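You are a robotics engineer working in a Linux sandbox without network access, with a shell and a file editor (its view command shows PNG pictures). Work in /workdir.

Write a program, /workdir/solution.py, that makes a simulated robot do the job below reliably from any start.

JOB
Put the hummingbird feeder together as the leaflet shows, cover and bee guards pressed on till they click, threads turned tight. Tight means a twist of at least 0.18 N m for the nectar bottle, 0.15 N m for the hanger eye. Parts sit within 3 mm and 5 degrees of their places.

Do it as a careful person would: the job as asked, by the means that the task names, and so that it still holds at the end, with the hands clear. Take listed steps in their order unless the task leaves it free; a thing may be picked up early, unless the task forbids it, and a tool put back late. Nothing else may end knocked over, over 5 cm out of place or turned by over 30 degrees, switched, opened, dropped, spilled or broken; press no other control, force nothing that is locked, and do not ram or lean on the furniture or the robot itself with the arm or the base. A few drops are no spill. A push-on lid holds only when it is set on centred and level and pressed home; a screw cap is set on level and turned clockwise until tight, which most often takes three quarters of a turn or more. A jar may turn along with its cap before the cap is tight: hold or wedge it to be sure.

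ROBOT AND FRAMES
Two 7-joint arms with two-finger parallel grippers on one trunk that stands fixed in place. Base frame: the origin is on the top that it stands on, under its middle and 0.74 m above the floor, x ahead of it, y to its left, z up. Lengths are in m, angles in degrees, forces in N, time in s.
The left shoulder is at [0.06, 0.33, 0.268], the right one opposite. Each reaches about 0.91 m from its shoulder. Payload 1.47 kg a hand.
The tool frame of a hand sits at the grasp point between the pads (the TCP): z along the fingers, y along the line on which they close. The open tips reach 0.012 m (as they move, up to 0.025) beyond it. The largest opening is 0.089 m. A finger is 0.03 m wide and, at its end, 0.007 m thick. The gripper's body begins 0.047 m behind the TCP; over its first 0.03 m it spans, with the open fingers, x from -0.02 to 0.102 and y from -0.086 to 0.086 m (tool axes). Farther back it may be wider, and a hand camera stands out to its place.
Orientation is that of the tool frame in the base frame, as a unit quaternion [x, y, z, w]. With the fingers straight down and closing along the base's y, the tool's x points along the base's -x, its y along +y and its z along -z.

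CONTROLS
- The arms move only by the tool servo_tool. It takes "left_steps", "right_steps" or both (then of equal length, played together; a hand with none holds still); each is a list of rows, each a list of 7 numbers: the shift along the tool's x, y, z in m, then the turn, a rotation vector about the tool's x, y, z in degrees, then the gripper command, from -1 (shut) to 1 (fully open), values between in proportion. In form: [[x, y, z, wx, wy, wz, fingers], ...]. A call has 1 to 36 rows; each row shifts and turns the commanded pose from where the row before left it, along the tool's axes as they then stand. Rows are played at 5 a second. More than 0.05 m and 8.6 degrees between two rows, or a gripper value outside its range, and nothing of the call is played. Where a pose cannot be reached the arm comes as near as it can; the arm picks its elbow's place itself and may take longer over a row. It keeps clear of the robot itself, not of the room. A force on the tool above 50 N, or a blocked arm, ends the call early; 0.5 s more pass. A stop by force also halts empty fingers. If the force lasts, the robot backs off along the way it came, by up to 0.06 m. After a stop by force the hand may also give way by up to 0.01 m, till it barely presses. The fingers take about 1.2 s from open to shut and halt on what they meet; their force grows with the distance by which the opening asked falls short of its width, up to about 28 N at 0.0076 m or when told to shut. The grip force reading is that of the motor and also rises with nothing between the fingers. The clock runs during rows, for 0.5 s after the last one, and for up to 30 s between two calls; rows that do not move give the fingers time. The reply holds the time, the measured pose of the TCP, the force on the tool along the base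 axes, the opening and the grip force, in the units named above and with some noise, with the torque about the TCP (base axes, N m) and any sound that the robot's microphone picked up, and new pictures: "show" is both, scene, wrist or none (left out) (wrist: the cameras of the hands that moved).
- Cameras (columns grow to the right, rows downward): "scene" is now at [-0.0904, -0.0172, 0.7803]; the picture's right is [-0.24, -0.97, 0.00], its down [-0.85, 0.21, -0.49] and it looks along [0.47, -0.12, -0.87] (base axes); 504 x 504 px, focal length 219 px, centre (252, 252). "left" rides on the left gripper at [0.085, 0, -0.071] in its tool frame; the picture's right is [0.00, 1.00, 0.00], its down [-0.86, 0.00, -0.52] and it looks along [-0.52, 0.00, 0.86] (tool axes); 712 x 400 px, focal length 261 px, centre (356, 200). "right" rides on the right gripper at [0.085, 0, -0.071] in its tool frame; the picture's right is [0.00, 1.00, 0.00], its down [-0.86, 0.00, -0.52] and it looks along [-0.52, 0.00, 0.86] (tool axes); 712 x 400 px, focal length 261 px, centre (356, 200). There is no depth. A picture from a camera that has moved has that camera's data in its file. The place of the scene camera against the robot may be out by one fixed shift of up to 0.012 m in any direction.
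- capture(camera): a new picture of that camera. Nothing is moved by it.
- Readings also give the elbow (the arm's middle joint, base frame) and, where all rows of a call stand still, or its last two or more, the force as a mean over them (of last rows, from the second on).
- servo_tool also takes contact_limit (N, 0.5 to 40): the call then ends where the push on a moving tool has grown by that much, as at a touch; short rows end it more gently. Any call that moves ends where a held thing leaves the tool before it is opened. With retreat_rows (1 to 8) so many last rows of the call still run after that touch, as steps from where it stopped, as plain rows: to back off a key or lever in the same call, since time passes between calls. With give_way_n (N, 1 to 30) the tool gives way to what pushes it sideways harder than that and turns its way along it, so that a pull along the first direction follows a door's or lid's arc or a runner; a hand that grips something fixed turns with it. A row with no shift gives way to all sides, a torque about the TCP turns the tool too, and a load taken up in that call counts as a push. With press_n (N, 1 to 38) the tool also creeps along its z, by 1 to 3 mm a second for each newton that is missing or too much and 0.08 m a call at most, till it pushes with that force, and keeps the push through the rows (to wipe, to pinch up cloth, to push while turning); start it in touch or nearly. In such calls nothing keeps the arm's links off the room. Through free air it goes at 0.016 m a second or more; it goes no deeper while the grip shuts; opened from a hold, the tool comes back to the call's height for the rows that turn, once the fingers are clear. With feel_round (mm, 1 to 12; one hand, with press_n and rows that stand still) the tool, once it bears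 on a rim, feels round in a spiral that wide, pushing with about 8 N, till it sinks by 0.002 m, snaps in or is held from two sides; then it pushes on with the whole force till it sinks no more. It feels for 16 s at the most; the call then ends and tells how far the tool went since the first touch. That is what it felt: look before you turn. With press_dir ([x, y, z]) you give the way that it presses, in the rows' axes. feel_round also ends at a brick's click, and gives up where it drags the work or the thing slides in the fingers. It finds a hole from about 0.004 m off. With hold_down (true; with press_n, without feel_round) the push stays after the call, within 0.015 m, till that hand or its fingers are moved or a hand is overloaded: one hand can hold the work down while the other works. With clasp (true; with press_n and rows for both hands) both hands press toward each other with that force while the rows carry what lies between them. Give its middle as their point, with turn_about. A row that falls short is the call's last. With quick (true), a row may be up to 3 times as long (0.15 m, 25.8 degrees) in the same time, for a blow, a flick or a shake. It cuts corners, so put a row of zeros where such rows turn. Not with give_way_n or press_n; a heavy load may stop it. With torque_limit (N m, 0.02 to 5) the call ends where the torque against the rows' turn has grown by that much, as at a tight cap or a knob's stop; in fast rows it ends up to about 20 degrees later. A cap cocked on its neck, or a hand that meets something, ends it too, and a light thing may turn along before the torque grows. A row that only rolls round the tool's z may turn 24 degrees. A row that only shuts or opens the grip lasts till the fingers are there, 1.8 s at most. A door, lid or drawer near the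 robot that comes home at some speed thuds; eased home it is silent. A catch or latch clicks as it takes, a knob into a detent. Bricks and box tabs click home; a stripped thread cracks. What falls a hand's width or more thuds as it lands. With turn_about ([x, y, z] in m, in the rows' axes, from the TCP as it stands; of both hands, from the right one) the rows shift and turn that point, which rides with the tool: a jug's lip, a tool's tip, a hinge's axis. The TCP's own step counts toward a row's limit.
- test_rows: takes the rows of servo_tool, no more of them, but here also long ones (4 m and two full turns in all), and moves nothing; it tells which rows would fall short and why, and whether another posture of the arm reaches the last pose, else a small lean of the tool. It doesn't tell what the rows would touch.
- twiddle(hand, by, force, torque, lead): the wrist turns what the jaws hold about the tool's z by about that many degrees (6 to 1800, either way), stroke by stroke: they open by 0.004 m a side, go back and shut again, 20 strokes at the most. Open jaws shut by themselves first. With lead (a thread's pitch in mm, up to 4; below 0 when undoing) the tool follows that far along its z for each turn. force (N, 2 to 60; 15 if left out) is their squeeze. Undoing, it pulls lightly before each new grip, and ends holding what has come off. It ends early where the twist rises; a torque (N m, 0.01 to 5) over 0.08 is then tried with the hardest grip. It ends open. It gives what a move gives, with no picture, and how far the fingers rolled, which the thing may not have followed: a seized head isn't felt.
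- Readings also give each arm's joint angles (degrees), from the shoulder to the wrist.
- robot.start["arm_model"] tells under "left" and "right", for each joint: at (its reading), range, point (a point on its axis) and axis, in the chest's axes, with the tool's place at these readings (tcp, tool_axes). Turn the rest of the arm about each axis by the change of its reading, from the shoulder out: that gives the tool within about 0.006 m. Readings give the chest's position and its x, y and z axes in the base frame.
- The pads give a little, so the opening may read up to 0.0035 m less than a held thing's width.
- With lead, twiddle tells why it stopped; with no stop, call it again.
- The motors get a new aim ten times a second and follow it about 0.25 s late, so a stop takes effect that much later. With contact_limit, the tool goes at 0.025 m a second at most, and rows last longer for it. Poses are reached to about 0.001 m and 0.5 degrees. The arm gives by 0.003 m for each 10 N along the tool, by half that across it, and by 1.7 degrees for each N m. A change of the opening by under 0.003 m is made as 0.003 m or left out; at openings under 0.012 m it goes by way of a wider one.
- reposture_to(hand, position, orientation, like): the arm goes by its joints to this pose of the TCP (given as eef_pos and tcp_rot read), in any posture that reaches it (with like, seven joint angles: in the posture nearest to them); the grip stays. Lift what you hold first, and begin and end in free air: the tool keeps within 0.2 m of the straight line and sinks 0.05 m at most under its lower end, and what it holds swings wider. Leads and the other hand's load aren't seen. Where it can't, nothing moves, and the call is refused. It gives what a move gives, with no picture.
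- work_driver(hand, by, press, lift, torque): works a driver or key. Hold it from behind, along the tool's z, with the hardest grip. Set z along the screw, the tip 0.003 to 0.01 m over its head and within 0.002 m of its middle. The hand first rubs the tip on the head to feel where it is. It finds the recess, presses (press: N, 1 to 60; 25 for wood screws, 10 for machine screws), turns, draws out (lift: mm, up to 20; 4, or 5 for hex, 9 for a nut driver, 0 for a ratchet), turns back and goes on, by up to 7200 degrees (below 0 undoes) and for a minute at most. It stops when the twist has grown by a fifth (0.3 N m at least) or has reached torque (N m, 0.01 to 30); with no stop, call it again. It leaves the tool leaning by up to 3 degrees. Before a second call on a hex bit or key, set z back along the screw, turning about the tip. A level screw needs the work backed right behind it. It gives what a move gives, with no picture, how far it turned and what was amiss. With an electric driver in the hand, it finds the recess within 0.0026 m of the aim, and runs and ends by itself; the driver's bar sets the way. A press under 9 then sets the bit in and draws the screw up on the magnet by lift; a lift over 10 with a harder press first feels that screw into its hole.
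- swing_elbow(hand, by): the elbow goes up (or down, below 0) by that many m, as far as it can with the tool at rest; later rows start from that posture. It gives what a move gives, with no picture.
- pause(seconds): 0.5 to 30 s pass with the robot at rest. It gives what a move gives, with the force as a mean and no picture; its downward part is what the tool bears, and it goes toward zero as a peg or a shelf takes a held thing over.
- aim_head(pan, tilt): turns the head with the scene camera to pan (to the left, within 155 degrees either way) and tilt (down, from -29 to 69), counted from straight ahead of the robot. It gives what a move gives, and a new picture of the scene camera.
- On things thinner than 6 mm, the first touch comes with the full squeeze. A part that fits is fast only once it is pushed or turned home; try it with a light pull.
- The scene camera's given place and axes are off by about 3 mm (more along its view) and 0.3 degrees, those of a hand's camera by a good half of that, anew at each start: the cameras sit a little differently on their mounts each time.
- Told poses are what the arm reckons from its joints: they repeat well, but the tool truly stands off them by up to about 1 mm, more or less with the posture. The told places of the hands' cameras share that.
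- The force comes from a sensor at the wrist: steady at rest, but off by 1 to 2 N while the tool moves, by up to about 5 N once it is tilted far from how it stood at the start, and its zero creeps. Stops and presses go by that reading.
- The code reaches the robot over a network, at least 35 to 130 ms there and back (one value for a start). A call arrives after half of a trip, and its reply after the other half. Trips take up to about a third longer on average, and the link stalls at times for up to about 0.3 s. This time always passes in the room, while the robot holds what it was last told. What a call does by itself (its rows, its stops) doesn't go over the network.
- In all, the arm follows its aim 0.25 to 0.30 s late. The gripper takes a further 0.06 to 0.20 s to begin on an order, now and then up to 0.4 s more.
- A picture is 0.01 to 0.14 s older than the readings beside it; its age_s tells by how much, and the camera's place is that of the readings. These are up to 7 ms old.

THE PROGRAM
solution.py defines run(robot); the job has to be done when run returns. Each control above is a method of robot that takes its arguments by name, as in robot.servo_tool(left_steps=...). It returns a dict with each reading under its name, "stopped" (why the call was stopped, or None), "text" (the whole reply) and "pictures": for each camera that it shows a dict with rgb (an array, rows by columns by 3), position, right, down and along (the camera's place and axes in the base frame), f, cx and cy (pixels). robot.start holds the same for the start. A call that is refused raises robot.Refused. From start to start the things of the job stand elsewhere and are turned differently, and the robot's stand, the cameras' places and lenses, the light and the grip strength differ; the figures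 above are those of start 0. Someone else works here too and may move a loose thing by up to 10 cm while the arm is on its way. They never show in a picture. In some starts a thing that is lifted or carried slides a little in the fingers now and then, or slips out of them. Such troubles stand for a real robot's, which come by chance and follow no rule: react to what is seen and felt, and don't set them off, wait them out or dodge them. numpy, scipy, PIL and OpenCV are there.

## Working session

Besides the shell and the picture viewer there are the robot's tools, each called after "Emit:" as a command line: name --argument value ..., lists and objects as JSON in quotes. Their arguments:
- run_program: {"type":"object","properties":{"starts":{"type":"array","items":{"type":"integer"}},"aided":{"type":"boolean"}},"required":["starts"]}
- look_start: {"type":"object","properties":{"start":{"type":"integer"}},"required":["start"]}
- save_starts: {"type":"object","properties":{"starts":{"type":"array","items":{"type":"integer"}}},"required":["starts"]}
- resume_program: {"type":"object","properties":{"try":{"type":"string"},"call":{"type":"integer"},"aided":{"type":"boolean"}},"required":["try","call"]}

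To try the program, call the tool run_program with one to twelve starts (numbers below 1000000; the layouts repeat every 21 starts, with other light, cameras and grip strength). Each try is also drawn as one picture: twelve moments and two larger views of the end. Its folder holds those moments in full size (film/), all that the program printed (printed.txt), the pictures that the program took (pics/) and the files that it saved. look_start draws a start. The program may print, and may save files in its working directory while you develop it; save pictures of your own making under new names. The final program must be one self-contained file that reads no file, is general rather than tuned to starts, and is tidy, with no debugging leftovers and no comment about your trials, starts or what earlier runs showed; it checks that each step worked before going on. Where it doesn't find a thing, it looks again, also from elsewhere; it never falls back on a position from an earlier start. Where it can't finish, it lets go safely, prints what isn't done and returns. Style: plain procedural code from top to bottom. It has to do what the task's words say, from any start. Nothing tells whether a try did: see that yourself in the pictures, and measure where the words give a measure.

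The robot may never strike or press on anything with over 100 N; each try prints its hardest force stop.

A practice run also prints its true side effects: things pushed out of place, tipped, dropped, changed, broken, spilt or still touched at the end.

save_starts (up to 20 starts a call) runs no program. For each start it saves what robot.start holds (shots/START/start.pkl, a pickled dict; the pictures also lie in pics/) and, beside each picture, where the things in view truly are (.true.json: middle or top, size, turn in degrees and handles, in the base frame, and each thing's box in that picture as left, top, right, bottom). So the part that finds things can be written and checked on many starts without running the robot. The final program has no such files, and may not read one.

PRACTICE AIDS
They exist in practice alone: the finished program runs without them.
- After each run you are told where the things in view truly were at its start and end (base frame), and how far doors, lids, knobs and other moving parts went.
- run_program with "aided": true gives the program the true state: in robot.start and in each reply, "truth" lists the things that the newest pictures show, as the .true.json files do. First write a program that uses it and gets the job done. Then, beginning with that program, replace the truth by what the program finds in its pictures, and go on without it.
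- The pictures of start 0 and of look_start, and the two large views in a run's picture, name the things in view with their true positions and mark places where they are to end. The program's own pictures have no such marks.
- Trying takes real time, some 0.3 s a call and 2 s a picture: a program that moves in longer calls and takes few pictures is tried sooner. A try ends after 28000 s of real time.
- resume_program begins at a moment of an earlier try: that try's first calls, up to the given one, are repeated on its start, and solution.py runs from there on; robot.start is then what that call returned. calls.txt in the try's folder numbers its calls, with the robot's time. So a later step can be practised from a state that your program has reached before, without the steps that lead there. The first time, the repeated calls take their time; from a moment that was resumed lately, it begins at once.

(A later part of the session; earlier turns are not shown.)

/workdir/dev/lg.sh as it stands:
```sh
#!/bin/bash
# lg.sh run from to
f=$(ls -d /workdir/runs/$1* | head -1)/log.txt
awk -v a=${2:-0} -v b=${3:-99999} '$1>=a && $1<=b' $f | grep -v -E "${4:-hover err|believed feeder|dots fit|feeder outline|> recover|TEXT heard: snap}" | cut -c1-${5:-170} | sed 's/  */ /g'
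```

Emit:
run_program --starts '[120,121,122,123,124,125,126,127,128,129,130,131]' --aided true

```text
start 120: the program ran to its end; ended at 816 s after 545 calls; force stops 0; side effects: none; picture: runs/027_start120/film.png
truly, at the start (base frame, m): feeder basin middle [0.309, -0.188, 0.017], turned 44.0 degrees; perch ring middle [0.46, -0.339, 0.006], turned 135.0 degrees; feeder flower middle [0.454, -0.154, 0.004], turned 102.0 degrees; feeder flower middle [0.678, -0.368, 0.004], turned 78.0 degrees; feeder flower middle [0.562, -0.166, 0.004], turned -44.0 degrees; feeder flower middle [0.714, -0.246, 0.004], turned -44.0 degrees; feeder flower middle [0.651, -0.295, 0.004], turned -120.0 degrees; ant moat middle [0.528, -0.502, 0.007], turned -22.0 degrees; feeder cover middle [0.12, -0.09, 0.018], turned -45.0 degrees; bee guard middle [0.432, -0.198, 0.007], turned 119.0 degrees; bee guard middle [0.515, -0.067, 0.007], turned 169.0 degrees; bee guard middle [0.435, -0.053, 0.007], turned 55.0 degrees; bee guard middle [0.381, 0.048, 0.007], turned -153.0 degrees; nectar bottle middle [0.139, 0.132, 0.026], turned -38.0 degrees; hanger eye middle [0.325, -0.008, 0.011], turned -139.0 degrees; leaflet middle [0.318, -0.589, 0.133], turned 116.0 degrees
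truly, at the end (base frame, m): feeder basin middle [0.314, -0.188, 0.017], turned 26.0 degrees; perch ring middle [0.314, -0.187, 0.014], turned 107.0 degrees; feeder flower middle [0.269, -0.201, 0.043], turned 77.0 degrees; feeder flower middle [0.357, -0.203, 0.043], turned 140.0 degrees; feeder flower middle [0.313, -0.233, 0.043], turned -142.0 degrees; feeder flower middle [0.287, -0.149, 0.043], turned -138.0 degrees; feeder flower middle [0.341, -0.151, 0.043], turned 80.0 degrees; ant moat middle [0.314, -0.188, 0.181], turned -36.0 degrees; feeder cover middle [0.314, -0.188, 0.042], turned -37.0 degrees; bee guard middle [0.287, -0.15, 0.054], turned 76.0 degrees; bee guard middle [0.313, -0.234, 0.054], turned 114.0 degrees; bee guard middle [0.357, -0.202, 0.054], turned 39.0 degrees; bee guard middle [0.341, -0.151, 0.054], turned 0.0 degrees; nectar bottle middle [0.314, -0.188, 0.114], turned 54.0 degrees; hanger eye middle [0.314, -0.188, 0.205], turned -119.0 degrees
The feeder is assembled.
t 815.8 calls 545 pics 65 cpu 39

start 121: the program ran to its end; ended at 1044 s after 648 calls; force stops 0; side effects: none; picture: runs/027_start121/film.png
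truly, at the start (base frame, m): feeder basin middle [0.2, -0.152, 0.017], turned 101.0 degrees; feeder flower middle [0.274, -0.661, 0.004], turned -10.0 degrees; feeder flower middle [0.087, -0.218, 0.004], turned 158.0 degrees; feeder flower middle [0.333, -0.475, 0.004], turned -115.0 degrees; feeder flower middle [0.186, -0.275, 0.004], turned -31.0 degrees; ant moat middle [0.269, -0.359, 0.007], turned 48.0 degrees; feeder cover middle [0.173, 0.045, 0.018], turned 171.0 degrees; bee guard middle [0.357, -0.191, 0.007], turned -2.0 degrees; bee guard middle [0.337, 0.016, 0.007], turned 79.0 degrees; bee guard middle [0.281, 0.019, 0.007], turned 163.0 degrees; nectar bottle middle [0.187, 0.21, 0.026], turned -24.0 degrees; hanger eye middle [0.051, 0.157, 0.011], turned -54.0 degrees
truly, at the end (base frame, m): feeder basin middle [0.204, -0.152, 0.017], turned 70.0 degrees; perch ring middle [0.205, -0.152, 0.014], turned 169.0 degrees; feeder flower middle [0.191, -0.196, 0.042], turned 121.0 degrees; feeder flower middle [0.242, -0.179, 0.042], turned -93.0 degrees; feeder flower middle [0.241, -0.124, 0.042], turned -161.0 degrees; feeder flower middle [0.159, -0.152, 0.042], turned 45.0 degrees; feeder flower middle [0.19, -0.108, 0.042], turned -19.0 degrees; ant moat middle [0.204, -0.151, 0.18], turned 120.0 degrees; feeder cover middle [0.204, -0.152, 0.041], turned 91.0 degrees; bee guard middle [0.191, -0.196, 0.053], turned 10.0 degrees; bee guard middle [0.241, -0.125, 0.053], turned -61.0 degrees; bee guard middle [0.158, -0.153, 0.053], turned -167.0 degrees; bee guard middle [0.19, -0.109, 0.053], turned -17.0 degrees; bee guard middle [0.242, -0.179, 0.053], turned 67.0 degrees; nectar bottle middle [0.204, -0.152, 0.113], turned 97.0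 degrees; hanger eye middle [0.204, -0.152, 0.204], turned 15.0 degrees
Setback: the grip on the eye is 28 mm wide.
The feeder is assembled.
t 1044.3 calls 648 pics 74 cpu 70

start 122: the program ran to its end; ended at 904 s after 614 calls; force stops 1, the hardest at 50 N; side effects: none; picture: runs/027_start122/film.png
truly, at the start (base frame, m): feeder basin middle [0.381, -0.12, 0.017], turned 110.0 degrees; perch ring middle [0.578, -0.295, 0.006], turned 33.0 degrees; feeder flower middle [0.814, -0.269, 0.004], turned -10.0 degrees; feeder flower middle [0.626, -0.101, 0.004], turned -136.0 degrees; feeder flower middle [0.452, 0.031, 0.004], turned 153.0 degrees; feeder flower middle [0.557, -0.087, 0.004], turned 90.0 degrees; feeder flower middle [0.476, 0.097, 0.004], turned -123.0 degrees; ant moat middle [0.647, -0.477, 0.007], turned -60.0 degrees; feeder cover middle [0.171, -0.002, 0.018], turned -140.0 degrees; bee guard middle [0.503, -0.02, 0.007], turned 28.0 degrees; bee guard middle [0.427, 0.137, 0.007], turned 175.0 degrees; bee guard middle [0.399, 0.045, 0.007], turned -13.0 degrees; nectar bottle middle [0.03, 0.156, 0.026], turned 26.0 degrees; hanger eye middle [0.338, 0.047, 0.011], turned 155.0 degrees; leaflet middle [0.327, -0.462, 0.133], turned 131.0 degrees
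truly, at the end (base frame, m): feeder basin middle [0.382, -0.119, 0.017], turned 100.0 degrees; perch ring middle [0.383, -0.119, 0.014], turned 20.0 degrees; feeder flower middle [0.388, -0.165, 0.042], turned 157.0 degrees; feeder flower middle [0.351, -0.086, 0.042], turned -145.0 degrees; feeder flower middle [0.341, -0.139, 0.042], turned 147.0 degrees; feeder flower middle [0.428, -0.128, 0.042], turned 144.0 degrees; feeder flower middle [0.405, -0.079, 0.042], turned -133.0 degrees; ant moat middle [0.382, -0.12, 0.18], turned -45.0 degrees; feeder cover middle [0.382, -0.119, 0.041], turned -173.0 degrees; bee guard middle [0.405, -0.079, 0.053], turned 116.0 degrees; bee guard middle [0.351, -0.086, 0.053], turned -7.0 degrees; bee guard middle [0.428, -0.128, 0.053], turned 168.0 degrees; bee guard middle [0.341, -0.139, 0.053], turned -21.0 degrees; nectar bottle middle [0.382, -0.119, 0.113], turned -35.0 degrees; hanger eye middle [0.382, -0.119, 0.204], turned -91.0 degrees; leaflet middle [0.327, -0.462, 0.133], turned 131.0 degrees
Setback: the flower needs another grip.
Setback: the flower needs another grip.
Setback: the grip on the flower is 25 mm wide.
Setback: the flower needs another grip.
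Setback: the flower needs another grip.
Setback: the left arm was stopped on its way.
Setback: the bottle needs another grip.
The feeder is assembled.
t 903.7 calls 614 pics 80 cpu 52

start 123: the program ran to its end; ended at 836 s after 546 calls; force stops 0; side effects: none; picture: runs/027_start123/film.png
truly, at the start (base frame, m): feeder basin middle [0.392, -0.111, 0.017], turned -134.0 degrees; perch ring middle [0.504, -0.274, 0.006], turned -146.0 degrees; feeder flower middle [0.619, -0.408, 0.004], turned -133.0 degrees; feeder flower middle [0.663, -0.316, 0.004], turned 23.0 degrees; feeder flower middle [0.633, -0.159, 0.004], turned 64.0 degrees; feeder flower middle [0.524, -0.061, 0.004], turned -42.0 degrees; feeder flower middle [0.684, -0.242, 0.004], turned 18.0 degrees; ant moat middle [0.774, -0.264, 0.007], turned 32.0 degrees; feeder cover middle [0.283, 0.027, 0.018], turned 38.0 degrees; bee guard middle [0.338, 0.179, 0.007], turned -70.0 degrees; bee guard middle [0.444, 0.038, 0.007], turned 4.0 degrees; bee guard middle [0.482, -0.011, 0.007], turned 164.0 degrees; nectar bottle middle [0.183, 0.28, 0.026], turned 65.0 degrees; hanger eye middle [0.375, 0.227, 0.011], turned 167.0 degrees; leaflet middle [0.321, -0.519, 0.133], turned 150.0 degrees
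truly, at the end (base frame, m): feeder basin middle [0.395, -0.111, 0.017], turned -148.0 degrees; perch ring middle [0.396, -0.111, 0.014], turned -151.0 degrees; feeder flower middle [0.401, -0.065, 0.043], turned -38.0 degrees; feeder flower middle [0.44, -0.104, 0.043], turned 34.0 degrees; feeder flower middle [0.353, -0.09, 0.043], turned -53.0 degrees; feeder flower middle [0.362, -0.143, 0.043], turned 94.0 degrees; ant moat middle [0.395, -0.112, 0.181], turned -26.0 degrees; feeder cover middle [0.394, -0.111, 0.042], turned -9.0 degrees; bee guard middle [0.44, -0.104, 0.054], turned -48.0 degrees; bee guard middle [0.401, -0.066, 0.054], turned -32.0 degrees; bee guard middle [0.353, -0.091, 0.054], turned -20.0 degrees; nectar bottle middle [0.394, -0.111, 0.114], turned 106.0 degrees; hanger eye middle [0.394, -0.111, 0.205], turned -91.0 degrees
The feeder is assembled.
t 835.8 calls 546 pics 65 cpu 29

start 124: the program ran to its end; ended at 1162 s after 683 calls; force stops 0; side effects: none; picture: runs/027_start124/film.png
truly, at the start (base frame, m): feeder basin middle [0.381, -0.106, 0.017], turned 132.0 degrees; perch ring middle [0.493, -0.278, 0.006], turned -133.0 degrees; feeder flower middle [0.742, -0.266, 0.004], turned -148.0 degrees; feeder flower middle [0.571, -0.122, 0.004], turned 108.0 degrees; feeder flower middle [0.533, -0.052, 0.004], turned 4.0 degrees; feeder flower middle [0.722, -0.346, 0.004], turned 62.0 degrees; feeder flower middle [0.645, -0.204, 0.004], turned 9.0 degrees; ant moat middle [0.594, -0.389, 0.007], turned 125.0 degrees; feeder cover middle [0.261, 0.032, 0.018], turned 53.0 degrees; bee guard middle [0.405, 0.145, 0.007], turned -86.0 degrees; bee guard middle [0.384, 0.193, 0.007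], turned -53.0 degrees; bee guard middle [0.463, -0.016, 0.007], turned 46.0 degrees; bee guard middle [0.432, 0.06, 0.007], turned 33.0 degrees; nectar bottle middle [0.23, 0.269, 0.026], turned 106.0 degrees; hanger eye middle [0.107, 0.14, 0.011], turned 68.0 degrees; leaflet middle [0.401, -0.498, 0.133], turned 133.0 degrees
truly, at the end (base frame, m): feeder basin middle [0.205, -0.153, 0.017], turned -11.0 degrees; perch ring middle [0.206, -0.153, 0.014], turned 51.0 degrees; feeder flower middle [0.169, -0.123, 0.041], turned 165.0 degrees; feeder flower middle [0.166, -0.177, 0.041], turned 95.0 degrees; feeder flower middle [0.251, -0.154, 0.041], turned -64.0 degrees; feeder flower middle [0.217, -0.196, 0.041], turned 14.0 degrees; feeder flower middle [0.221, -0.109, 0.041], turned 20.0 degrees; ant moat middle [0.204, -0.152, 0.18], turned -16.0 degrees; feeder cover middle [0.205, -0.152, 0.04], turned -20.0 degrees; bee guard middle [0.166, -0.177, 0.052], turned -124.0 degrees; bee guard middle [0.22, -0.109, 0.052], turned 131.0 degrees; bee guard middle [0.217, -0.196, 0.052], turned -54.0 degrees; bee guard middle [0.251, -0.153, 0.052], turned -5.0 degrees; nectar bottle middle [0.205, -0.152, 0.113], turned -6.0 degrees; hanger eye middle [0.205, -0.152, 0.204], turned -35.0 degrees; leaflet middle [0.401, -0.498, 0.133], turned 133.0 degrees
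Setback: the ring cannot be mounted with this grip.
Setback: the flower cannot be mounted with this grip.
Setback: the guard cannot be gripped from above.
Setback: the eye is not where it was.
Setback: the eye is not where it was.
The feeder is assembled.
t 1162.2 calls 683 pics 83 cpu 204

start 125: the program ran to its end; ended at 884 s after 565 calls; force stops 0; side effects: none; picture: runs/027_start125/film.png
truly, at the start (base frame, m): feeder basin middle [0.322, -0.166, 0.017], turned -48.0 degrees; perch ring middle [0.466, -0.308, 0.006], turned 148.0 degrees; feeder flower middle [0.67, -0.275, 0.004], turned 170.0 degrees; feeder flower middle [0.598, -0.396, 0.004], turned 79.0 degrees; feeder flower middle [0.735, -0.353, 0.004], turned -130.0 degrees; feeder flower middle [0.618, -0.124, 0.004], turned 94.0 degrees; feeder flower middle [0.47, -0.05, 0.004], turned 57.0 degrees; ant moat middle [0.556, -0.492, 0.007], turned 179.0 degrees; feeder cover middle [0.122, -0.128, 0.018], turned 41.0 degrees; bee guard middle [0.335, 0.013, 0.007], turned -71.0 degrees; bee guard middle [0.474, -0.11, 0.007], turned -115.0 degrees; bee guard middle [0.433, -0.085, 0.007], turned 37.0 degrees; nectar bottle middle [0.243, -0.003, 0.026], turned -44.0 degrees; hanger eye middle [0.149, 0.096, 0.011], turned 91.0 degrees; leaflet middle [0.239, -0.595, 0.133], turned 140.0 degrees
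truly, at the end (base frame, m): feeder basin middle [0.323, -0.161, 0.017], turned -66.0 degrees; perch ring middle [0.324, -0.16, 0.014], turned 83.0 degrees; feeder flower middle [0.363, -0.138, 0.043], turned 38.0 degrees; feeder flower middle [0.304, -0.203, 0.043], turned 115.0 degrees; feeder flower middle [0.277, -0.156, 0.043], turned -91.0 degrees; feeder flower middle [0.314, -0.116, 0.043], turned 110.0 degrees; feeder flower middle [0.357, -0.192, 0.043], turned -17.0 degrees; ant moat middle [0.324, -0.161, 0.181], turned -167.0 degrees; feeder cover middle [0.323, -0.161, 0.042], turned 12.0 degrees; bee guard middle [0.363, -0.138, 0.054], turned -64.0 degrees; bee guard middle [0.313, -0.116, 0.054], turned -157.0 degrees; bee guard middle [0.277, -0.156, 0.054], turned -175.0 degrees; bee guard middle [0.357, -0.192, 0.054], turned -18.0 degrees; bee guard middle [0.304, -0.203, 0.054], turned -51.0 degrees; nectar bottle middle [0.323, -0.161, 0.114], turned 104.0 degrees; hanger eye middle [0.323, -0.161, 0.205], turned 78.0 degrees
Setback: the grip on the guard is 0 mm wide.
The feeder is assembled.
t 883.5 calls 565 pics 67 cpu 42

start 126: the program ran to its end; ended at 924 s after 625 calls; force stops 1, the hardest at 50 N; side effects: none; picture: runs/027_start126/film.png
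truly, at the start (base frame, m): feeder basin middle [0.509, -0.17, 0.017], turned 33.0 degrees; perch ring middle [0.288, -0.11, 0.006], turned -87.0 degrees; feeder flower middle [0.156, -0.229, 0.004], turned 169.0 degrees; feeder flower middle [0.361, -0.286, 0.004], turned 151.0 degrees; feeder flower middle [0.265, -0.281, 0.004], turned 80.0 degrees; feeder flower middle [0.552, -0.028, 0.004], turned 5.0 degrees; ant moat middle [0.039, -0.171, 0.007], turned -146.0 degrees; feeder cover middle [0.768, -0.244, 0.018], turned 148.0 degrees; bee guard middle [0.422, -0.308, 0.007], turned 10.0 degrees; bee guard middle [0.505, -0.011, 0.007], turned 177.0 degrees; bee guard middle [0.927, -0.304, 0.007], turned -139.0 degrees; bee guard middle [0.647, -0.177, 0.007], turned 167.0 degrees; bee guard middle [0.522, -0.333, 0.007], turned -23.0 degrees; nectar bottle middle [0.655, 0.048, 0.026], turned -119.0 degrees; hanger eye middle [0.781, -0.028, 0.011], turned -66.0 degrees; leaflet middle [0.28, 0.132, 0.133], turned 5.0 degrees
truly, at the end (base frame, m): feeder basin middle [0.515, -0.166, 0.017], turned 18.0 degrees; perch ring middle [0.514, -0.166, 0.014], turned -129.0 degrees; feeder flower middle [0.555, -0.142, 0.042], turned -164.0 degrees; feeder flower middle [0.498, -0.209, 0.042], turned -167.0 degrees; feeder flower middle [0.55, -0.196, 0.042], turned -166.0 degrees; feeder flower middle [0.504, -0.122, 0.042], turned -24.0 degrees; feeder flower middle [0.469, -0.164, 0.042], turned -23.0 degrees; ant moat middle [0.515, -0.167, 0.18], turned -127.0 degrees; feeder cover middle [0.515, -0.166, 0.041], turned -130.0 degrees; bee guard middle [0.504, -0.122, 0.053], turned 43.0 degrees; bee guard middle [0.498, -0.209, 0.053], turned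 137.0 degrees; bee guard middle [0.554, -0.142, 0.053], turned 86.0 degrees; bee guard middle [0.469, -0.163, 0.053], turned 163.0 degrees; bee guard middle [0.551, -0.196, 0.053], turned -4.0 degrees; nectar bottle middle [0.515, -0.166, 0.113], turned -60.0 degrees; hanger eye middle [0.515, -0.166, 0.204], turned 130.0 degrees
Setback: the left arm did not get through.
Setback: the left arm did not get through.
Setback: the left arm did not get through.
The feeder is assembled.
t 924.3 calls 625 pics 74 cpu 44

start 127: the program ran to its end; ended at 827 s after 539 calls; force stops 0; side effects: none; picture: runs/027_start127/film.png
truly, at the start (base frame, m): feeder basin middle [0.313, -0.165, 0.017], turned 45.0 degrees; perch ring middle [0.445, -0.325, 0.006], turned 15.0 degrees; feeder flower middle [0.59, -0.229, 0.004], turned 142.0 degrees; feeder flower middle [0.516, -0.16, 0.004], turned -122.0 degrees; feeder flower middle [0.491, -0.536, 0.004], turned -96.0 degrees; feeder flower middle [0.421, 0.015, 0.004], turned 114.0 degrees; feeder flower middle [0.213, -0.238, 0.004], turned -117.0 degrees; ant moat middle [0.615, -0.551, 0.007], turned -27.0 degrees; feeder cover middle [0.085, -0.146, 0.018], turned -46.0 degrees; bee guard middle [0.374, 0.034, 0.007], turned 8.0 degrees; nectar bottle middle [0.081, 0.167, 0.026], turned 99.0 degrees; hanger eye middle [0.292, 0.021, 0.011], turned -141.0 degrees; leaflet middle [0.247, -0.546, 0.133], turned 130.0 degrees
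truly, at the end (base frame, m): feeder basin middle [0.312, -0.164, 0.017], turned 11.0 degrees; perch ring middle [0.312, -0.163, 0.014], turned -6.0 degrees; feeder flower middle [0.316, -0.118, 0.041], turned 32.0 degrees; feeder flower middle [0.27, -0.146, 0.041], turned -179.0 degrees; feeder flower middle [0.281, -0.198, 0.041], turned -111.0 degrees; feeder flower middle [0.357, -0.155, 0.041], turned -122.0 degrees; ant moat middle [0.312, -0.165, 0.18], turned -41.0 degrees; feeder cover middle [0.311, -0.164, 0.04], turned -78.0 degrees; bee guard middle [0.269, -0.146, 0.052], turned 155.0 degrees; bee guard middle [0.281, -0.199, 0.052], turned -111.0 degrees; bee guard middle [0.356, -0.155, 0.052], turned -42.0 degrees; bee guard middle [0.316, -0.119, 0.052], turned -51.0 degrees; nectar bottle middle [0.311, -0.164, 0.113], turned -61.0 degrees; hanger eye middle [0.311, -0.164, 0.204], turned -71.0 degrees
Setback: the grip on the flower is 0 mm wide.
The feeder is assembled.
t 827.1 calls 539 pics 65 cpu 32

start 128: the program ran to its end; ended at 901 s after 594 calls; force stops 0; side effects: none; picture: runs/027_start128/film.png
truly, at the start (base frame, m): feeder basin middle [0.349, 0.042, 0.017], turned -158.0 degrees; perch ring middle [0.642, 0.122, 0.006], turned 170.0 degrees; feeder flower middle [0.74, 0.353, 0.004], turned -77.0 degrees; feeder flower middle [0.801, 0.056, 0.004], turned 178.0 degrees; feeder flower middle [0.647, 0.286, 0.004], turned 136.0 degrees; feeder flower middle [0.505, 0.213, 0.004], turned -12.0 degrees; feeder flower middle [0.322, 0.25, 0.004], turned 14.0 degrees; ant moat middle [0.876, 0.193, 0.007], turned -107.0 degrees; feeder cover middle [0.131, 0.168, 0.018], turned -95.0 degrees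; bee guard middle [0.51, 0.278, 0.007], turned -34.0 degrees; bee guard middle [0.386, 0.238, 0.007], turned -28.0 degrees; bee guard middle [0.376, 0.157, 0.007], turned 72.0 degrees; nectar bottle middle [0.24, 0.249, 0.026], turned 93.0 degrees; leaflet middle [0.698, -0.158, 0.133], turned -175.0 degrees
truly, at the end (base frame, m): feeder basin middle [0.35, 0.042, 0.017], turned -165.0 degrees; perch ring middle [0.35, 0.042, 0.014], turned 169.0 degrees; feeder flower middle [0.344, -0.004, 0.043], turned 141.0 degrees; feeder flower middle [0.382, 0.076, 0.043], turned -86.0 degrees; feeder flower middle [0.392, 0.022, 0.043], turned -14.0 degrees; feeder flower middle [0.328, 0.082, 0.043], turned -76.0 degrees; feeder flower middle [0.305, 0.034, 0.043], turned -14.0 degrees; ant moat middle [0.349, 0.042, 0.181], turned 86.0 degrees; feeder cover middle [0.35, 0.042, 0.042], turned -115.0 degrees; bee guard middle [0.344, -0.004, 0.054], turned 47.0 degrees; bee guard middle [0.305, 0.033, 0.054], turned 119.0 degrees; bee guard middle [0.391, 0.022, 0.054], turned -59.0 degrees; bee guard middle [0.328, 0.082, 0.054], turned -41.0 degrees; bee guard middle [0.381, 0.075, 0.054], turned 59.0 degrees; nectar bottle middle [0.35, 0.042, 0.114], turned 168.0 degrees; hanger eye middle [0.35, 0.042, 0.205], turned 6.0 degrees
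The feeder is assembled.
t 900.8 calls 594 pics 69 cpu 41

start 129: the program ran to its end; ended at 328 s after 282 calls; force stops 0; side effects: none; picture: runs/027_start129/film.png
truly, at the start (base frame, m): feeder basin middle [0.213, -0.46, 0.017], turned -147.0 degrees; perch ring middle [0.291, -0.127, 0.006], turned -160.0 degrees; feeder flower middle [-0.017, -0.201, 0.004], turned -123.0 degrees; feeder flower middle [0.055, -0.206, 0.004], turned 166.0 degrees; feeder flower middle [0.174, -0.238, 0.004], turned -11.0 degrees; feeder flower middle [0.129, -0.052, 0.004], turned -179.0 degrees; feeder flower middle [0.306, -0.346, 0.004], turned -160.0 degrees; ant moat middle [0.092, 0.057, 0.007], turned 51.0 degrees; feeder cover middle [0.474, -0.274, 0.018], turned -165.0 degrees; bee guard middle [0.604, -0.327, 0.007], turned -18.0 degrees; bee guard middle [0.621, -0.384, 0.007], turned -19.0 degrees; bee guard middle [0.513, -0.481, 0.007], turned 41.0 degrees; bee guard middle [0.346, -0.51, 0.007], turned -71.0 degrees; bee guard middle [0.407, -0.504, 0.007], turned -138.0 degrees; nectar bottle middle [0.697, -0.621, 0.026], turned -161.0 degrees; hanger eye middle [0.492, -0.742, 0.011], turned -78.0 degrees
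truly, at the end (base frame, m): feeder basin middle [0.499, -0.599, 0.017], turned -171.0 degrees; perch ring middle [0.498, -0.599, 0.014], turned 176.0 degrees; feeder flower middle [-0.017, -0.201, 0.004], turned -123.0 degrees; feeder flower middle [0.055, -0.206, 0.004], turned 166.0 degrees; feeder flower middle [0.541, -0.617, 0.042], turned 77.0 degrees; feeder flower middle [0.129, -0.052, 0.004], turned -179.0 degrees; feeder flower middle [0.454, -0.609, 0.042], turned 134.0 degrees; ant moat middle [0.092, 0.057, 0.007], turned 51.0 degrees; feeder cover middle [0.499, -0.599, 0.041], turned 104.0 degrees; bee guard middle [0.604, -0.327, 0.007], turned -18.0 degrees; bee guard middle [0.621, -0.384, 0.007], turned -19.0 degrees; bee guard middle [0.513, -0.481, 0.007], turned 41.0 degrees; bee guard middle [0.346, -0.51, 0.007], turned -71.0 degrees; bee guard middle [0.407, -0.504, 0.007], turned -138.0 degrees; hanger eye middle [0.492, -0.742, 0.011], turned -78.0 degrees; leaflet middle [0.497, 0.057, 0.133], turned -39.0 degrees
Setback: the flower needs another grip.
Setback: the right arm did not get through.
Setback: the right arm did not get through.
Setback: the right arm did not get through.
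Setback: the right arm did not get through.
Setback: the right arm did not get through.
Setback: the right arm did not get through.
Setback: the right arm did not get through.
Setback: the right arm did not get through.
Setback: the right arm did not get through.
Setback: the right arm did not get through.
Setback: the right arm did not get through.
Setback: the right arm did not get through.
Setback: the right arm did not get through.
Setback: the right arm did not get through.
Not done: flower, flower, flower, guard, guard, guard, guard, guard, bottle, moat, eye
t 327.9 calls 282 pics 44 cpu 20

start 130: the program ran to its end; ended at 842 s after 548 calls; force stops 1, the hardest at 50 N; side effects: none; picture: runs/027_start130/film.png
truly, at the start (base frame, m): feeder basin middle [0.32, -0.088, 0.017], turned 134.0 degrees; perch ring middle [0.427, -0.294, 0.006], turned -148.0 degrees; feeder flower middle [0.664, -0.266, 0.004], turned 24.0 degrees; feeder flower middle [0.567, -0.056, 0.004], turned -57.0 degrees; feeder flower middle [0.458, -0.108, 0.004], turned -86.0 degrees; feeder flower middle [0.726, -0.419, 0.004], turned 29.0 degrees; feeder flower middle [0.229, -0.022, 0.004], turned -10.0 degrees; ant moat middle [0.615, -0.177, 0.007], turned -89.0 degrees; feeder cover middle [0.138, -0.184, 0.018], turned 173.0 degrees; bee guard middle [0.533, -0.016, 0.007], turned 169.0 degrees; nectar bottle middle [-0.055, 0.245, 0.026], turned -154.0 degrees; hanger eye middle [0.263, 0.095, 0.011], turned -145.0 degrees; leaflet middle [0.288, -0.502, 0.133], turned 138.0 degrees
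truly, at the end (base frame, m): feeder basin middle [0.327, -0.083, 0.017], turned 110.0 degrees; perch ring middle [0.327, -0.082, 0.014], turned -114.0 degrees; feeder flower middle [0.304, -0.043, 0.041], turned -4.0 degrees; feeder flower middle [0.32, -0.13, 0.041], turned -143.0 degrees; feeder flower middle [0.368, -0.103, 0.041], turned -75.0 degrees; feeder flower middle [0.358, -0.05, 0.041], turned 132.0 degrees; feeder flower middle [0.281, -0.092, 0.041], turned -17.0 degrees; ant moat middle [0.327, -0.084, 0.18], turned -111.0 degrees; feeder cover middle [0.326, -0.084, 0.04], turned 173.0 degrees; bee guard middle [0.32, -0.13, 0.052], turned -169.0 degrees; bee guard middle [0.281, -0.093, 0.052], turned -3.0 degrees; bee guard middle [0.358, -0.05, 0.052], turned 23.0 degrees; bee guard middle [0.368, -0.103, 0.052], turned 30.0 degrees; bee guard middle [0.304, -0.044, 0.052], turned -80.0 degrees; nectar bottle middle [0.326, -0.084, 0.113], turned 176.0 degrees; hanger eye middle [0.326, -0.084, 0.204], turned -77.0 degrees
The feeder is assembled.
t 841.9 calls 548 pics 65 cpu 45

start 131: the program ran to its end; ended at 872 s after 576 calls; force stops 0; side effects: none; picture: runs/027_start131/film.png
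truly, at the start (base frame, m): feeder basin middle [0.56, -0.054, 0.017], turned -71.0 degrees; perch ring middle [0.508, -0.335, 0.006], turned 142.0 degrees; feeder flower middle [0.802, -0.264, 0.004], turned -55.0 degrees; feeder flower middle [0.787, -0.344, 0.004], turned -92.0 degrees; feeder flower middle [0.688, -0.388, 0.004], turned 16.0 degrees; feeder flower middle [0.584, -0.215, 0.004], turned 49.0 degrees; feeder flower middle [0.681, -0.203, 0.004], turned 102.0 degrees; ant moat middle [0.783, -0.488, 0.007], turned 17.0 degrees; feeder cover middle [0.3, 0.027, 0.018], turned 140.0 degrees; bee guard middle [0.467, 0.084, 0.007], turned -89.0 degrees; bee guard middle [0.403, 0.063, 0.007], turned 138.0 degrees; nectar bottle middle [0.373, -0.139, 0.026], turned 49.0 degrees; hanger eye middle [0.232, -0.153, 0.011], turned 93.0 degrees; leaflet middle [0.295, -0.525, 0.133], turned 148.0 degrees
truly, at the end (base frame, m): feeder basin middle [0.56, -0.052, 0.017], turned -82.0 degrees; perch ring middle [0.56, -0.052, 0.014], turned 163.0 degrees; feeder flower middle [0.514, -0.053, 0.042], turned 125.0 degrees; feeder flower middle [0.598, -0.078, 0.042], turned 56.0 degrees; feeder flower middle [0.544, -0.008, 0.042], turned -22.0 degrees; feeder flower middle [0.597, -0.024, 0.042], turned 54.0 degrees; feeder flower middle [0.547, -0.096, 0.042], turned 132.0 degrees; ant moat middle [0.559, -0.052, 0.18], turned -9.0 degrees; feeder cover middle [0.56, -0.052, 0.041], turned 91.0 degrees; bee guard middle [0.547, -0.096, 0.053], turned -160.0 degrees; bee guard middle [0.596, -0.024, 0.053], turned -50.0 degrees; bee guard middle [0.545, -0.009, 0.053], turned 129.0 degrees; bee guard middle [0.598, -0.078, 0.053], turned 4.0 degrees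; bee guard middle [0.514, -0.053, 0.053], turned -170.0 degrees; nectar bottle middle [0.56, -0.052, 0.113], turned -107.0 degrees; hanger eye middle [0.56, -0.052, 0.204], turned -106.0 degrees
Setback: the grip on the guard is 0 mm wide.
The feeder is assembled.
t 871.9 calls 576 pics 71 cpu 32
```

```bash
cd /workdir; for s in 122 126 130; do echo == $s; grep -B4 -A3 -E "STOP.*(force|50)" runs/027_start$s/log.txt | cut -c1-250; done; grep -E "SETBACK|TEXT" runs/027_start126/log.txt | grep -v snap | cut -c1-200
```

```text
== 122
 544.9 c390 p64 > mount bottle ========= 
 544.9 c390 p64 > shift bottle
 544.9 c390 p64 > pick_up bottle [0.1,0.19] left lean 45 cost 1.86 [137.4,32.8,12.2,122.,155.4,-75.1,24.]
 549.0 c391 p64 > follow left 3 [137.4,32.8,12.2,122.,155.4,-75.1,24.]
 549.0 c392 p64 STOP reposture_to stopped (left hand): the force on the tool passed its limit at 50 N (the readings are from after the stop); the commanded pose is now the measured one
 551.8 c392 p64 SETBACK the left arm was stopped on its way
 551.8 c392 p64 > recover
 554.4 c395 p65 > mount bottle ========= 
== 126
 123.6 c83 p21    true-believed feeder [1.06,-0.07] cover [-66.9,-127.1] -1
 129.8 c86 p21 hover err [0.26,-0.5]
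 136.8 c89 p21 home at 23.3
 138.8 c90 p21 click? 28 0 13.7 (-4.4 -1.9 21.0)
 138.8 c91 p21 STOP servo_tool stopped in row 4 (right hand): the force on the tool passed its limit at 50 N (the readings are from after the stop); the commanded pose is now the measured one
 138.8 c91 p21 TEXT heard: snap
 140.2 c91 p21 click? 37 1 11.8 (-0.3 0.2 -0.1)
 144.8 c96 p22 shows cover 0.922
== 130
 796.9 c516 p64 stroke False 176.8 0.02 [14.8,-24.1,25.,137.3,10.9,64.8,80.5]
 809.7 c524 p64 stroke False 174.9 0.01 [13.6,-24.1,26.1,137.4,11.4,64.6,80.3]
 822.2 c532 p64 stroke False 172.9 0.04 [12.6,-24.1,27.,137.5,11.9,64.5,79.3]
 831.5 c539 p64 stroke True 172.4 -0.05 [38.,-21.5,4.,137.9,2.1,63.4,-70.8]
 831.5 c540 p64 STOP servo_tool stopped in row 4 (right hand): the force on the tool passed its limit at 50 N (the readings are from after the stop); the commanded pose is now the measured one
 831.5 c540 p64 TEXT heard: pop
 833.1 c540 p64 tighten 25 0.01 172.1
 834.5 c541 p64 tighten 25 0.05 172.0
 301.1 c210 p35 TEXT left hand out of reach, approached as far as the arm can: row 1 (row 1: the arm would meet the robot's body; short by 0.004 m and 0.0 degrees)
 302.6 c210 p35 SETBACK the left arm did not get through
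 307.3 c219 p36 TEXT left hand out of reach, approached as far as the arm can: row 2 (row 2: the arm would meet the robot's body; short by 0.003 m and 4.0 degrees)
 308.4 c219 p36 SETBACK the left arm did not get through
 316.8 c228 p38 TEXT left hand out of reach, approached as far as the arm can: row 1 (row 1: the arm would meet the robot's body; short by 0.013 m and 5.0 degrees)
 318.3 c228 p38 SETBACK the left arm did not get through
```

```bash
cd /workdir; dev/lg.sh 027_start129 225 290 'hover|believed|dots fit|feeder outline|> recover|mount flower|touch|press|home' 200 | head -40
```

```text
 240.9 c152 p29 shows flower 0.791
 240.9 c152 p29 > pick_up flower [0.05,-0.2] right lean 0 cost 3.44 [58.9,-27.4,30.5,164.9,-159.1,-41.,-91.5]
 243.1 c153 p29 > follow left 1 [28.,-14.5,0.,91.6,0.,102.9,88.9]
 244.6 c154 p29 > follow right 2 [58.9,-27.4,30.5,164.9,-159.1,-41.,-91.5]
 250.7 c158 p29 REFUSED [46.3,-22.4,16.6,158.7,-146.6,-30.9,-87.1] [58.9,-27.4,30.5,164.9,-159.1,-41.,-91.5]
 251.8 c160 p29 REFUSED [51.9,-25.2,23.7,162.,-152.3,-36.2,-90.6] [58.9,-27.4,30.5,164.9,-159.1,-41.,-91.5]
 252.9 c162 p29 REFUSED [54.5,-26.2,27.8,163.4,-155.3,-38.7,-91.6] [58.9,-27.4,30.5,164.9,-159.1,-41.,-91.5]
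 255.2 c165 p30 examine flower (([55.7,-206.] 0.885 0.847) ([55.7,-206.] 0.882 0.848))
 255.2 c165 p30 SETBACK the flower needs another grip
 257.1 c168 p31 > pick_up flower [0.06,-0.21] right lean 0 cost 4.11 [142.3,-27.1,-28.4,165.1,160.6,-40.8,-28.5]
 258.5 c169 p31 > follow right 2 [142.3,-27.1,-28.4,165.1,160.6,-40.8,-28.5]
 264.4 c172 p31 REFUSED [81.,-27.2,-7.9,164.7,36.1,-42.1,-62.8] [142.3,-27.1,-28.4,165.1,160.6,-40.8,-28.5]
 266.6 c174 p31 REFUSED [107.5,-26.8,-14.3,165.2,98.8,-39.6,-45.4] [142.3,-27.1,-28.4,165.1,160.6,-40.8,-28.5]
 268.2 c176 p31 REFUSED [122.,-26.3,-19.,164.8,131.1,-39.2,-38.5] [142.3,-27.1,-28.4,165.1,160.6,-40.8,-28.5]
 268.2 c177 p31 TEXT right hand out of reach, approached as far as the arm can: row 7 (row 7: the arm would meet the robot's body; short by 0.018 m and 4.0 degrees)
 270.4 c177 p31 SETBACK the right arm did not get through
 272.2 c180 p32 > pick_up flower [0.06,-0.21] right lean 0 cost 4.11 [142.3,-27.1,-28.4,165.1,160.6,-40.8,-28.5]
 273.5 c181 p32 > follow right 1 [142.3,-27.1,-28.4,165.1,160.6,-40.8,-28.5]
 273.5 c182 p32 REFUSED [130.1,-25.6,-20.6,163.9,157.4,-40.9,-36.9] [142.3,-27.1,-28.4,165.1,160.6,-40.8,-28.5]
 273.5 c183 p32 REFUSED [130.1,-25.6,-20.6,163.9,157.4,-40.9,-36.9] [136.2,-26.4,-24.5,164.5,159.,-40.8,-32.7]
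 273.5 c184 p32 REFUSED [130.1,-25.6,-20.6,163.9,157.4,-40.9,-36.9] [133.1,-26.,-22.5,164.2,158.2,-40.9,-34.8]
 273.5 c185 p32 TEXT right hand out of reach, approached as far as the arm can: row 1 (row 1: the arm would meet the robot's body; short by 0.009 m and 2.0 degrees)
 274.8 c185 p32 SETBACK the right arm did not get through
 276.5 c188 p33 > pick_up flower [0.06,-0.21] right lean 0 cost 4.11 [142.3,-27.1,-28.4,165.1,160.6,-40.8,-28.5]
 277.8 c189 p33 > follow right 1 [142.3,-27.1,-28.4,165.1,160.6,-40.8,-28.5]
 277.8 c190 p33 REFUSED [130.1,-25.6,-20.6,163.9,157.4,-40.9,-36.9] [142.3,-27.1,-28.4,165.1,160.6,-40.8,-28.5]
 277.8 c191 p33 REFUSED [130.1,-25.6,-20.6,163.9,157.4,-40.9,-36.9] [136.2,-26.4,-24.5,164.5,159.,-40.8,-32.7]
 277.8 c192 p33 REFUSED [130.1,-25.6,-20.6,163.9,157.4,-40.9,-36.9] [133.1,-26.,-22.5,164.2,158.2,-40.9,-34.8]
 277.8 c193 p33 TEXT right hand out of reach, approached as far as the arm can: row 1 (row 1: the arm would meet the robot's body; short by 0.009 m and 2.0 degrees)
 279.1 c193 p33 SETBACK the right arm did not get through
 280.8 c196 p34 > pick_up flower [0.06,-0.21] right lean 0 cost 4.11 [142.3,-27.1,-28.4,165.1,160.6,-40.8,-28.5]
 282.1 c197 p34 > follow right 1 [142.3,-27.1,-28.4,165.1,160.6,-40.8,-28.5]
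 282.1 c198 p34 REFUSED [130.1,-25.6,-20.6,163.9,157.4,-40.9,-36.9] [142.3,-27.1,-28.4,165.1,160.6,-40.8,-28.5]
 282.1 c199 p34 REFUSED [130.1,-25.6,-20.6,163.9,157.4,-40.9,-36.9] [136.2,-26.4,-24.5,164.5,159.,-40.8,-32.7]
 282.1 c200 p34 REFUSED [130.1,-25.6,-20.6,163.9,157.4,-40.9,-36.9] [133.1,-26.,-22.5,164.2,158.2,-40.9,-34.8]
 282.1 c201 p34 TEXT right hand out of reach, approached as far as the arm can: row 1 (row 1: the arm would meet the robot's body; short by 0.009 m and 2.0 degrees)
 283.5 c201 p34 SETBACK the right arm did not get through
 285.2 c204 p35 > pick_up flower [0.06,-0.21] right lean 0 cost 4.11 [142.3,-27.1,-28.4,165.1,160.6,-40.8,-28.5]
 286.6 c205 p35 > follow right 1 [142.3,-27.1,-28.4,165.1,160.6,-40.8,-28.5]
 286.6 c206 p35 REFUSED [130.1,-25.6,-20.6,163.9,157.4,-40.9,-36.9] [142.3,-27.1,-28.4,165.1,160.6,-40.8,-28.5]
```

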